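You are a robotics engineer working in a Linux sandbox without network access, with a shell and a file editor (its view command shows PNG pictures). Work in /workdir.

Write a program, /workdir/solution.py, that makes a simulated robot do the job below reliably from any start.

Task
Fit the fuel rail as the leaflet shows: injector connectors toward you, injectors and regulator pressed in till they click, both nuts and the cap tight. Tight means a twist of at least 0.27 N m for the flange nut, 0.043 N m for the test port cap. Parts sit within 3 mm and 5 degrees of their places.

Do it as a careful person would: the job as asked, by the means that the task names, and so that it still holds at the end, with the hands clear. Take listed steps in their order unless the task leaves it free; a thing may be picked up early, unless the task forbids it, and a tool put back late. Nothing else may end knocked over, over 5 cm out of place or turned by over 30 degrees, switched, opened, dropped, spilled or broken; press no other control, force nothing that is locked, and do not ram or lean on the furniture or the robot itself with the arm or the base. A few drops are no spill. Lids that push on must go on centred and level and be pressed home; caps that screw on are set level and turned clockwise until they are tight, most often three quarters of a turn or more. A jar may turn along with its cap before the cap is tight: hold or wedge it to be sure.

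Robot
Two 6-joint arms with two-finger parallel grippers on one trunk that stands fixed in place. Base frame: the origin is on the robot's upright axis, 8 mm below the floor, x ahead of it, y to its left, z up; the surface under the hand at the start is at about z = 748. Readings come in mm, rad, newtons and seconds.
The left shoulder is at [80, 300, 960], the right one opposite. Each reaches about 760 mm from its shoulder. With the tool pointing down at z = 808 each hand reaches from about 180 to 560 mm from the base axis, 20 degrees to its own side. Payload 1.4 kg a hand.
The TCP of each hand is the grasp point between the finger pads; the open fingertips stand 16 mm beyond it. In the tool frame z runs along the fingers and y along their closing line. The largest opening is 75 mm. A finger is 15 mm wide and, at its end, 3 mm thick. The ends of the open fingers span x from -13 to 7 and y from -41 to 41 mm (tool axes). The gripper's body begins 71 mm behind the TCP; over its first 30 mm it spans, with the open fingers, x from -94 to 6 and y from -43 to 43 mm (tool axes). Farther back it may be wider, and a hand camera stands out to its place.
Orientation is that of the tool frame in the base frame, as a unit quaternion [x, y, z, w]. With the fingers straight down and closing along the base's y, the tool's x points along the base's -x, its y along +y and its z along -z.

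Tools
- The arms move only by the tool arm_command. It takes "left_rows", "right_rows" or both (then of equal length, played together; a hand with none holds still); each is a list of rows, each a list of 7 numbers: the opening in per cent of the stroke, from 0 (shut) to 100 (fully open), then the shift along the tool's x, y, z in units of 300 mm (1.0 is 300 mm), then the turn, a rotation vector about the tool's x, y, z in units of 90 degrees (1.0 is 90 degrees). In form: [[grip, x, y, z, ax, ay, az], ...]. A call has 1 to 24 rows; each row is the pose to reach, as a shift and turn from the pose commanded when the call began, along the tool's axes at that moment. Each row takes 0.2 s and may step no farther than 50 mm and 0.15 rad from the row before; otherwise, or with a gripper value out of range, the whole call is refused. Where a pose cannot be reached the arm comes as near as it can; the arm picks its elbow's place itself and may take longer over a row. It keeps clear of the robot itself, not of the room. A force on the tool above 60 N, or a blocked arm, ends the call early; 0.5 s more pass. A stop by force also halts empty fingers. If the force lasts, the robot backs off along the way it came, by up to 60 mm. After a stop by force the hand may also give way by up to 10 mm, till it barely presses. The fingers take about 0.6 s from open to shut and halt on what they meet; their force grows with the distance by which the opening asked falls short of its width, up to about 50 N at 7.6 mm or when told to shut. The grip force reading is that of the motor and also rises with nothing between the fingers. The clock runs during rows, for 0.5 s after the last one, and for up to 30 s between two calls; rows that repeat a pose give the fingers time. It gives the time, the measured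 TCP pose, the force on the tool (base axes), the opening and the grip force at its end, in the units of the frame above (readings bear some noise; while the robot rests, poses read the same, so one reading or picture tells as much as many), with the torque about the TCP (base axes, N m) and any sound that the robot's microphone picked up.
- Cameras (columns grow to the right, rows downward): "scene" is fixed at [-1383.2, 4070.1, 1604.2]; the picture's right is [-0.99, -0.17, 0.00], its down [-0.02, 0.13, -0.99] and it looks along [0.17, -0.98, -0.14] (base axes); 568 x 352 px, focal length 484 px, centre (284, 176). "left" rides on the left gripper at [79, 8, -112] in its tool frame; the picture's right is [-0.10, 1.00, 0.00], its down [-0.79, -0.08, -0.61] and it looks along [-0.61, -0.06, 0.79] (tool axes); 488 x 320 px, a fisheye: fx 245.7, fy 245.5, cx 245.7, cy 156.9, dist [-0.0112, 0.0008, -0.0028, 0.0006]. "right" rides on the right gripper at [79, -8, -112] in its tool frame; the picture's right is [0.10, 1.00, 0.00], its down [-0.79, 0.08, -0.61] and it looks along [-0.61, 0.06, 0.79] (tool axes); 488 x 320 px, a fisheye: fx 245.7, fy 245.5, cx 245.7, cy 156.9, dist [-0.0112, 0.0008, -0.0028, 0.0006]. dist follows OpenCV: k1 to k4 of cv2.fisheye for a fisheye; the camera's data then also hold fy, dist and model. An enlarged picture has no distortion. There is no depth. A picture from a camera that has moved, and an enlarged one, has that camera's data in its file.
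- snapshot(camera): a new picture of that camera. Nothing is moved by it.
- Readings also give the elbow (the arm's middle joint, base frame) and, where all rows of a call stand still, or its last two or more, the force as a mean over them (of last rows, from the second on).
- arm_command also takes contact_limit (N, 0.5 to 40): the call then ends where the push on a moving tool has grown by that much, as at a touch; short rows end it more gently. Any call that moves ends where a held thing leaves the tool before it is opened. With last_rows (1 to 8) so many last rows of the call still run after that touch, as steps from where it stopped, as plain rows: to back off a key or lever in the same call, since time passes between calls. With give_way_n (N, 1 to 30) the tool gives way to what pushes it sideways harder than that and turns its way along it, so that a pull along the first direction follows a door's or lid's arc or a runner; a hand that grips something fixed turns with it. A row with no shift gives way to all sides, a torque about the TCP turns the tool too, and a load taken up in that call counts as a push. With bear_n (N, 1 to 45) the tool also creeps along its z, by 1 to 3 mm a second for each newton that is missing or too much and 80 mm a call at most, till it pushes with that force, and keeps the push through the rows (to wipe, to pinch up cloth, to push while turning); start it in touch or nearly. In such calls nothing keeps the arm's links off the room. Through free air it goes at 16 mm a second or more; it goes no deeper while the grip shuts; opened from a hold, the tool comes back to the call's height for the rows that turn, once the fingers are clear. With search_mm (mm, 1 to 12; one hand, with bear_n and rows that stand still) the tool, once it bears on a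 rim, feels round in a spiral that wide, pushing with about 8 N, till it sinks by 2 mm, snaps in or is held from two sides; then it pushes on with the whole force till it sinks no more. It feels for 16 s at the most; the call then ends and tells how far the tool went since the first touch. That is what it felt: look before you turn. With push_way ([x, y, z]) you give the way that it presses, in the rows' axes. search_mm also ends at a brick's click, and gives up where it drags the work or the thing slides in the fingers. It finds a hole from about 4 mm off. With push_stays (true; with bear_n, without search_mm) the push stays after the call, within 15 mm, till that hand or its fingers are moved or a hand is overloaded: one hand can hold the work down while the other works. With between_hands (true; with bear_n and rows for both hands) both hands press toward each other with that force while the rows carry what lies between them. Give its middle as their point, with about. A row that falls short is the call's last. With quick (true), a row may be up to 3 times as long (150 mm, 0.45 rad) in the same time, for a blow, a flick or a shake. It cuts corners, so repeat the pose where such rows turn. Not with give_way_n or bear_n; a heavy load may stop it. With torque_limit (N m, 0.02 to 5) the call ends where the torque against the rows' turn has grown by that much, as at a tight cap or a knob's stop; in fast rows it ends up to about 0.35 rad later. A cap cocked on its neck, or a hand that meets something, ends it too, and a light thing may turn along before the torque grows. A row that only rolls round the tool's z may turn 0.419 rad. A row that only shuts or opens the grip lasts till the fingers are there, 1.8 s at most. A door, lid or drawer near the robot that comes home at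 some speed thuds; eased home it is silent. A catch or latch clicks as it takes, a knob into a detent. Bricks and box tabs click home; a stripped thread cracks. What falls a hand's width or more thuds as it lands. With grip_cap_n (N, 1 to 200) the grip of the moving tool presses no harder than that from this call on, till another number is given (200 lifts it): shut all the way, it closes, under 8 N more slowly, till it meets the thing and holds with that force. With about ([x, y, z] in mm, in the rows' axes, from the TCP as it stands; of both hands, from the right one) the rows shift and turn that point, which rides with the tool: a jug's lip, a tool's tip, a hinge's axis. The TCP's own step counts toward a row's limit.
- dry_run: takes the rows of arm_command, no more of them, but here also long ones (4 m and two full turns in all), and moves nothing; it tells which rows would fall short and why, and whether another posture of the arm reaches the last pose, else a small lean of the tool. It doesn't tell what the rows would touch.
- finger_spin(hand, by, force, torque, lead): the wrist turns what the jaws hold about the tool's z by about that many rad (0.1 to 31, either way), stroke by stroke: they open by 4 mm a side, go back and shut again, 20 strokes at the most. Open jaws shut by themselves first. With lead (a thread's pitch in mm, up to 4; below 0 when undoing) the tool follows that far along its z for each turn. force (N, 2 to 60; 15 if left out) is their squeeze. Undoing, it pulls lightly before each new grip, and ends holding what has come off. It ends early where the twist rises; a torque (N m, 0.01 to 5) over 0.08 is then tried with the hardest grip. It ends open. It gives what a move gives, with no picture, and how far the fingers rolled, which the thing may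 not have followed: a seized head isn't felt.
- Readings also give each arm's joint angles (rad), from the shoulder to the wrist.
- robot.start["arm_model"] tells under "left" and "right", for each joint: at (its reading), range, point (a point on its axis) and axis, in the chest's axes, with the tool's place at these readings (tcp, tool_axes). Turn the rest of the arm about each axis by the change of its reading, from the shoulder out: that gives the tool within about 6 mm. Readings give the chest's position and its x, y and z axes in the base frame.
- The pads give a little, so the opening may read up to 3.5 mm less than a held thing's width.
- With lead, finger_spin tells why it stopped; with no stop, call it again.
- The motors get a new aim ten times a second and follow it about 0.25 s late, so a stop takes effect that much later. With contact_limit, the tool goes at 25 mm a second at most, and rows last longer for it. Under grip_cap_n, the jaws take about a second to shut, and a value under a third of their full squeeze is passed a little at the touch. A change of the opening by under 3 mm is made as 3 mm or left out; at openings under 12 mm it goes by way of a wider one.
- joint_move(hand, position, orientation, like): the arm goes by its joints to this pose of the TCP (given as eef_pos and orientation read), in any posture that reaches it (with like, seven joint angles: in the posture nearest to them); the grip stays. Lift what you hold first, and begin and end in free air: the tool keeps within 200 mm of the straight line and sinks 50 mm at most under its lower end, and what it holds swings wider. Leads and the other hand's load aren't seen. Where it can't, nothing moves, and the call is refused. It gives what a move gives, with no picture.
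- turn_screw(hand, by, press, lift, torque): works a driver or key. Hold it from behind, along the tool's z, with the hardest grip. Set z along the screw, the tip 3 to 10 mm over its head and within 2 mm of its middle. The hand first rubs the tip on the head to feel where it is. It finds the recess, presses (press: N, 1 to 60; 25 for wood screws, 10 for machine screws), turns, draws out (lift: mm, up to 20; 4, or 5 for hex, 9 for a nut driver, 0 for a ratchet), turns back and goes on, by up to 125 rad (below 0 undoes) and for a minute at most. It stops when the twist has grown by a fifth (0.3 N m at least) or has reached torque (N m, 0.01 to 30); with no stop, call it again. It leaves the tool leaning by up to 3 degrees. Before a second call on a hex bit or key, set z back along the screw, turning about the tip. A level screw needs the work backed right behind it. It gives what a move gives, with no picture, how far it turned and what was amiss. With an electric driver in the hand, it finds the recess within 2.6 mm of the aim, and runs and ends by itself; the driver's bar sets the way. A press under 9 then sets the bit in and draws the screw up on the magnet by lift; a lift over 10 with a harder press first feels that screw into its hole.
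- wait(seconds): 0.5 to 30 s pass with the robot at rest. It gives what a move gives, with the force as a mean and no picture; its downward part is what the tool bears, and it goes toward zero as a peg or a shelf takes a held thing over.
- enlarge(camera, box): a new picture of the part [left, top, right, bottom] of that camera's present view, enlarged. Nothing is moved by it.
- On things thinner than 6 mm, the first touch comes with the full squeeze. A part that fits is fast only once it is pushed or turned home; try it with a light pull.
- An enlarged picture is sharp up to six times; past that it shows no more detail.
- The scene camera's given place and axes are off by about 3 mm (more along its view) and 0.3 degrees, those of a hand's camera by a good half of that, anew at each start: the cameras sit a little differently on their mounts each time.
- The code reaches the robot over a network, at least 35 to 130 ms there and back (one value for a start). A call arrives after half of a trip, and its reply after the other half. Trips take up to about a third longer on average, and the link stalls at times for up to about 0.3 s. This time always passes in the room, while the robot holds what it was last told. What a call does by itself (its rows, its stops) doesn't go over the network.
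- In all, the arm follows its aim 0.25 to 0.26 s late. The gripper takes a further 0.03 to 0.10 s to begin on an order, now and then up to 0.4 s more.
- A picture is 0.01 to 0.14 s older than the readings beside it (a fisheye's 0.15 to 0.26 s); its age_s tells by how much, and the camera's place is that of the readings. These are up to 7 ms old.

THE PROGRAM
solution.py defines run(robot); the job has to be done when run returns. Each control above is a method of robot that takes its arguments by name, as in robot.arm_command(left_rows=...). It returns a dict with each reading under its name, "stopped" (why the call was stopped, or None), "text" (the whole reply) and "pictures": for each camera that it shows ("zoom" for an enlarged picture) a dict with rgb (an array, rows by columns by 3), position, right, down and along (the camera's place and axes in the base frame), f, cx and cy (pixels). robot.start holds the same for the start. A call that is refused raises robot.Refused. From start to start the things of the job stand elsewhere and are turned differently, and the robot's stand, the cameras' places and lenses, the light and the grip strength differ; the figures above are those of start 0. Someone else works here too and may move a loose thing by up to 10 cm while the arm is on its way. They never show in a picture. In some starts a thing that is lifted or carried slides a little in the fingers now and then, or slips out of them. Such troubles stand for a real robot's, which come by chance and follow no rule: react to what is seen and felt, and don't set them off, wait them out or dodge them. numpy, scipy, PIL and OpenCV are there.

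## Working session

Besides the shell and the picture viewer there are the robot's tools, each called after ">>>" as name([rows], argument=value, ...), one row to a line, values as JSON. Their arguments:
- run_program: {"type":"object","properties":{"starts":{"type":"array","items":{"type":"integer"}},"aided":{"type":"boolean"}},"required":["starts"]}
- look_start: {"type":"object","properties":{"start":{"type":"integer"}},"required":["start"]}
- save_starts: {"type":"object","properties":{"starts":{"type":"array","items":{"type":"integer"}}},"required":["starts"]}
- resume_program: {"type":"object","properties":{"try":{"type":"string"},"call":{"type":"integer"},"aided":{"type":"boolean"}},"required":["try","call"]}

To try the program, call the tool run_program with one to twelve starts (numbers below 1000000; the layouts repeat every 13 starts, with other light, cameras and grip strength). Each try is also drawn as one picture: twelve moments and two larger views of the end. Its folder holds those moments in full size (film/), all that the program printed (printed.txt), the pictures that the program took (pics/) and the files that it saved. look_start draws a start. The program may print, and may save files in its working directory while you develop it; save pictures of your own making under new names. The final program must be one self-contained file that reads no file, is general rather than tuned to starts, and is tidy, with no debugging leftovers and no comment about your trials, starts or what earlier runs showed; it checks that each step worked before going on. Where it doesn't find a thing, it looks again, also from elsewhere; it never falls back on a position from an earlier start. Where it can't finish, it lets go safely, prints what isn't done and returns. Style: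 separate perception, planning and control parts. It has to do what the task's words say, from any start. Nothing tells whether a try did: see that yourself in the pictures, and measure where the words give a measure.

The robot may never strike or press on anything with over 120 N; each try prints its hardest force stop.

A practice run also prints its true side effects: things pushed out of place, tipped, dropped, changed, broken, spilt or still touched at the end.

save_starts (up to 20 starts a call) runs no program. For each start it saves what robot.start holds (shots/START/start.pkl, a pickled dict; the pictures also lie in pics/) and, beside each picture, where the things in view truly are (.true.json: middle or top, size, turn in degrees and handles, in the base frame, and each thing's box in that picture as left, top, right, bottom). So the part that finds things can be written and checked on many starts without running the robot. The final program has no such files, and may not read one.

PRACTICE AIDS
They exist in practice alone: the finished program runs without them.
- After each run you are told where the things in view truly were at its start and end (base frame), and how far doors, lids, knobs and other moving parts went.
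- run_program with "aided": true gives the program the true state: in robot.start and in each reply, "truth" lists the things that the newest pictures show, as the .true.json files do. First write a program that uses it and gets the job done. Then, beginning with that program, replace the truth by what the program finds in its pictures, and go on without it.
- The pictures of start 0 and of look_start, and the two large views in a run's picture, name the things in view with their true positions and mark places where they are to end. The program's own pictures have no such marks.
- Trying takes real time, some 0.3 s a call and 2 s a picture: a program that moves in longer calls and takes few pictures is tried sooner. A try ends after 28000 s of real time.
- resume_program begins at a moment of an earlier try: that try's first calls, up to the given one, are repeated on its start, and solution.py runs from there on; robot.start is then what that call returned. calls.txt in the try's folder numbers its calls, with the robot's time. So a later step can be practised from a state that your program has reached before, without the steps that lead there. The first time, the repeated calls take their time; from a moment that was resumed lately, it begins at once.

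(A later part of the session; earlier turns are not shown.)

```bash
cd /workdir && ls -la . src dev && wc -l src/*.py
```

```text
.:
total 188
drwxr-xr-x  8 agent agent   4096 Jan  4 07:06 .
drwxr-xr-x 22 root  root    4096 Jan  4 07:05 ..
drwxr-xr-x  2 agent agent   4096 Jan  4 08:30 dev
drwxr-xr-x  2 agent agent   4096 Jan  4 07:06 pics
drwxr-xr-x 86 agent agent   4096 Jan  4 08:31 runs
drwxr-xr-x 22 agent agent   4096 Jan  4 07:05 shots
-rw-r--r--  1 agent agent 150238 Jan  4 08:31 solution.py
drwxr-xr-x  2 agent agent   4096 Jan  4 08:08 src
drwxr-xr-x  3 agent agent   4096 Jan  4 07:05 start0

dev:
total 1324
drwxr-xr-x 2 agent agent   4096 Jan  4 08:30 .
drwxr-xr-x 8 agent agent   4096 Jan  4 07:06 ..
-rw-r--r-- 1 agent agent   1022 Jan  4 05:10 an1.py
-rw-r--r-- 1 agent agent   2985 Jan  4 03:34 arm1.py
-rw-r--r-- 1 agent agent   1965 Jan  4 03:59 arm2.py
-rw-r--r-- 1 agent agent   2495 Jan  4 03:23 base0.py
-rw-r--r-- 1 agent agent    913 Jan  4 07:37 build.py
-rw-r--r-- 1 agent agent  78195 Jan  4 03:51 cal1.pkl
-rw-r--r-- 1 agent agent   1571 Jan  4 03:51 cal1.py
-rw-r--r-- 1 agent agent   2931 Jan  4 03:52 cal2.py
-rw-r--r-- 1 agent agent    316 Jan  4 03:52 cal3.py
-rw-r--r-- 1 agent agent    622 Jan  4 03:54 cal4.py
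-rw-r--r-- 1 agent agent    951 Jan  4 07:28 cmp.py
-rw-r--r-- 1 agent agent   1111 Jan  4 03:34 collect1.py
-rw-r--r-- 1 agent agent   1563 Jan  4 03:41 collect2.py
-rw-r--r-- 1 agent agent   3771 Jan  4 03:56 dimfit.py
-rw-r--r-- 1 agent agent    948 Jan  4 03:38 dl.py
-rw-r--r-- 1 agent agent    273 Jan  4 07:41 ed.py
-rw-r--r-- 1 agent agent   2248 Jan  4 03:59 exp1.py
-rw-r--r-- 1 agent agent   3113 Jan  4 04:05 exp2.py
-rw-r--r-- 1 agent agent   1361 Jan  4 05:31 fake.py
-rw-r--r-- 1 agent agent   1654 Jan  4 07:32 feas.py
-rw-r--r-- 1 agent agent   1135 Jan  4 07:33 feas2.py
-rw-r--r-- 1 agent agent   1908 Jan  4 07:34 feas3.py
-rw-r--r-- 1 agent agent    660 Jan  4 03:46 fit1.py
-rw-r--r-- 1 agent agent  34086 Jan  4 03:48 fit2.pkl
-rw-r--r-- 1 agent agent   1155 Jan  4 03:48 fit2.py
-rw-r--r-- 1 agent agent  34207 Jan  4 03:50 fit3.pkl
-rw-r--r-- 1 agent agent    945 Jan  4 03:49 fit3.py
-rw-r--r-- 1 agent agent  34207 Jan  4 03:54 fit4.pkl
-rw-r--r-- 1 agent agent   1475 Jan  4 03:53 fit4.py
-rw-r--r-- 1 agent agent   2432 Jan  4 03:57 fitf.py
-rw-r--r-- 1 agent agent   1902 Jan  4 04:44 fitp.py
-rw-r--r-- 1 agent agent    830 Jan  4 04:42 fitp2.py
-rw-r--r-- 1 agent agent   1804 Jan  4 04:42 fitp3.py
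-rw-r--r-- 1 agent agent    848 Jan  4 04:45 fitq.py
-rw-r--r-- 1 agent agent    539 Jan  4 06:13 flex0.py
-rw-r--r-- 1 agent agent   3657 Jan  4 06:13 flex1.py
-rw-r--r-- 1 agent agent    648 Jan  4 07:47 fol.py
-rw-r--r-- 1 agent agent   3744 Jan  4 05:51 found0.pkl
-rw-r--r-- 1 agent agent   3534 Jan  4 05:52 found1.pkl
-rw-r--r-- 1 agent agent   3744 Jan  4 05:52 found10.pkl
-rw-r--r-- 1 agent agent   3744 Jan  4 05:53 found11.pkl
-rw-r--r-- 1 agent agent   3744 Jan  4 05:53 found12.pkl
-rw-r--r-- 1 agent agent   3744 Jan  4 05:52 found2.pkl
-rw-r--r-- 1 agent agent   3744 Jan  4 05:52 found3.pkl
-rw-r--r-- 1 agent agent   3744 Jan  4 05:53 found4.pkl
-rw-r--r-- 1 agent agent   3744 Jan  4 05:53 found5.pkl
-rw-r--r-- 1 agent agent   3744 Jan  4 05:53 found6.pkl
-rw-r--r-- 1 agent agent   3744 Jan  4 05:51 found7.pkl
-rw-r--r-- 1 agent agent   3744 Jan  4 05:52 found8.pkl
-rw-r--r-- 1 agent agent   3744 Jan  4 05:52 found9.pkl
-rw-r--r-- 1 agent agent 172419 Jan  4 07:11 hy.pkl
-rw-r--r-- 1 agent agent    619 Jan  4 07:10 hy1.py
-rw-r--r-- 1 agent agent    709 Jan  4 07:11 hy2.py
-rw-r--r-- 1 agent agent   1043 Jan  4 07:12 hy3.py
-rw-r--r-- 1 agent agent   2663 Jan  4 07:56 kf.py
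-rw-r--r-- 1 agent agent   2171 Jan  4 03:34 kin.py
-rw-r--r-- 1 agent agent   1359 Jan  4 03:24 kin0.py
-rw-r--r-- 1 agent agent   1163 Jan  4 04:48 lag.py
-rw-r--r-- 1 agent agent   1618 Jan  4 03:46 models0.py
-rw-r--r-- 1 agent agent   1901 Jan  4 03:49 models1.py
-rw-r--r-- 1 agent agent   6149 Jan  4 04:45 models2.py
-rw-r--r-- 1 agent agent   1154 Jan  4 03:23 mont.py
-rw-r--r-- 1 agent agent    343 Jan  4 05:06 mounts.py
-rw-r--r-- 1 agent agent   1065 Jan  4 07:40 ms.py
-rw-r--r-- 1 agent agent  26021 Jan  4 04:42 obs0.pkl
-rw-r--r-- 1 agent agent   1807 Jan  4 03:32 ortho.py
-rw-r--r-- 1 agent agent    172 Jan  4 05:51 par.sh
-rw-r--r-- 1 agent agent    978 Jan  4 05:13 plot.py
-rw-r--r-- 1 agent agent    947 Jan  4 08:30 pr.py
-rw-r--r-- 1 agent agent    829 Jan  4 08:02 res.py
-rw-r--r-- 1 agent agent 295705 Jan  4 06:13 sights.pkl
-rw-r--r-- 1 agent agent   1005 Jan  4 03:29 survey1.py
-rw-r--r-- 1 agent agent    662 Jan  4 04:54 sv.py
-rw-r--r-- 1 agent agent   1081 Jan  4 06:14 t.py
-rw-r--r-- 1 agent agent   1329 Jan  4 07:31 ti.py
-rw-r--r-- 1 agent agent    862 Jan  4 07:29 tr.py
-rw-r--r-- 1 agent agent   1039 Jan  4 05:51 ts.py
-rw-r--r-- 1 agent agent   4253 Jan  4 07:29 vt.py
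-rw-r--r-- 1 agent agent  21487 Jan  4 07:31 world0.pkl
-rw-r--r-- 1 agent agent  19790 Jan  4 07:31 world1.pkl
-rw-r--r-- 1 agent agent  20566 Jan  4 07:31 world10.pkl
-rw-r--r-- 1 agent agent  20636 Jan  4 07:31 world11.pkl
-rw-r--r-- 1 agent agent   4438 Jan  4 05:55 world12.pkl
-rw-r--r-- 1 agent agent  20635 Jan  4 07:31 world2.pkl
-rw-r--r-- 1 agent agent  20563 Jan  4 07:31 world3.pkl
-rw-r--r-- 1 agent agent  20560 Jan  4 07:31 world4.pkl
-rw-r--r-- 1 agent agent  20566 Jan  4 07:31 world5.pkl
-rw-r--r-- 1 agent agent  20564 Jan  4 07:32 world6.pkl
-rw-r--r-- 1 agent agent  21404 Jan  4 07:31 world7.pkl
-rw-r--r-- 1 agent agent  20564 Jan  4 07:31 world8.pkl
-rw-r--r-- 1 agent agent  21405 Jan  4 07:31 world9.pkl
-rw-r--r-- 1 agent agent   5442 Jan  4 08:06 wrap.py
-rw-r--r-- 1 agent agent    471 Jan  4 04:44 x0.pkl
-rw-r--r-- 1 agent agent    249 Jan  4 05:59 x1.py
-rw-r--r-- 1 agent agent   1754 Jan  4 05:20 x2.py
-rw-r--r-- 1 agent agent    792 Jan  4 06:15 x3.py
-rw-r--r-- 1 agent agent    748 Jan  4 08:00 x4.py
-rw-r--r-- 1 agent agent   1607 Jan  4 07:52 x5.py
-rw-r--r-- 1 agent agent    614 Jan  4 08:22 x6.py
-rw-r--r-- 1 agent agent   1208 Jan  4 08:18 x7.py
-rw-r--r-- 1 agent agent    911 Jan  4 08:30 x8.py
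-rw-r--r-- 1 agent agent    805 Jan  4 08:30 x9.py
-rw-r--r-- 1 agent agent    409 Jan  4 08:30 xc.py

src:
total 156
drwxr-xr-x 2 agent agent  4096 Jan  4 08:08 .
drwxr-xr-x 8 agent agent  4096 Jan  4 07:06 ..
-rw-r--r-- 1 agent agent  7990 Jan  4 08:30 a_geometry.py
-rw-r--r-- 1 agent agent 10095 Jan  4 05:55 b_shape.py
-rw-r--r-- 1 agent agent 13580 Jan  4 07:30 c_things.py
-rw-r--r-- 1 agent agent 15343 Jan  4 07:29 d_vision.py
-rw-r--r-- 1 agent agent  6975 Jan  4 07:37 e_calibration.py
-rw-r--r-- 1 agent agent 15083 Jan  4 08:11 f_search.py
-rw-r--r-- 1 agent agent  8811 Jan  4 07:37 g_planning.py
-rw-r--r-- 1 agent agent 14854 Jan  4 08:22 h_grasping.py
-rw-r--r-- 1 agent agent 11229 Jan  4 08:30 i_control.py
-rw-r--r-- 1 agent agent 10736 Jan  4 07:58 j_survey.py
-rw-r--r-- 1 agent agent 12622 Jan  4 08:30 k_handling.py
-rw-r--r-- 1 agent agent  2963 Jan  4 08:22 l_job.py
   229 src/a_geometry.py
   217 src/b_shape.py
   290 src/c_things.py
   288 src/d_vision.py
   132 src/e_calibration.py
   262 src/f_search.py
   177 src/g_planning.py
   271 src/h_grasping.py
   207 src/i_control.py
   204 src/j_survey.py
   232 src/k_handling.py
    70 src/l_job.py
  2579 total
```

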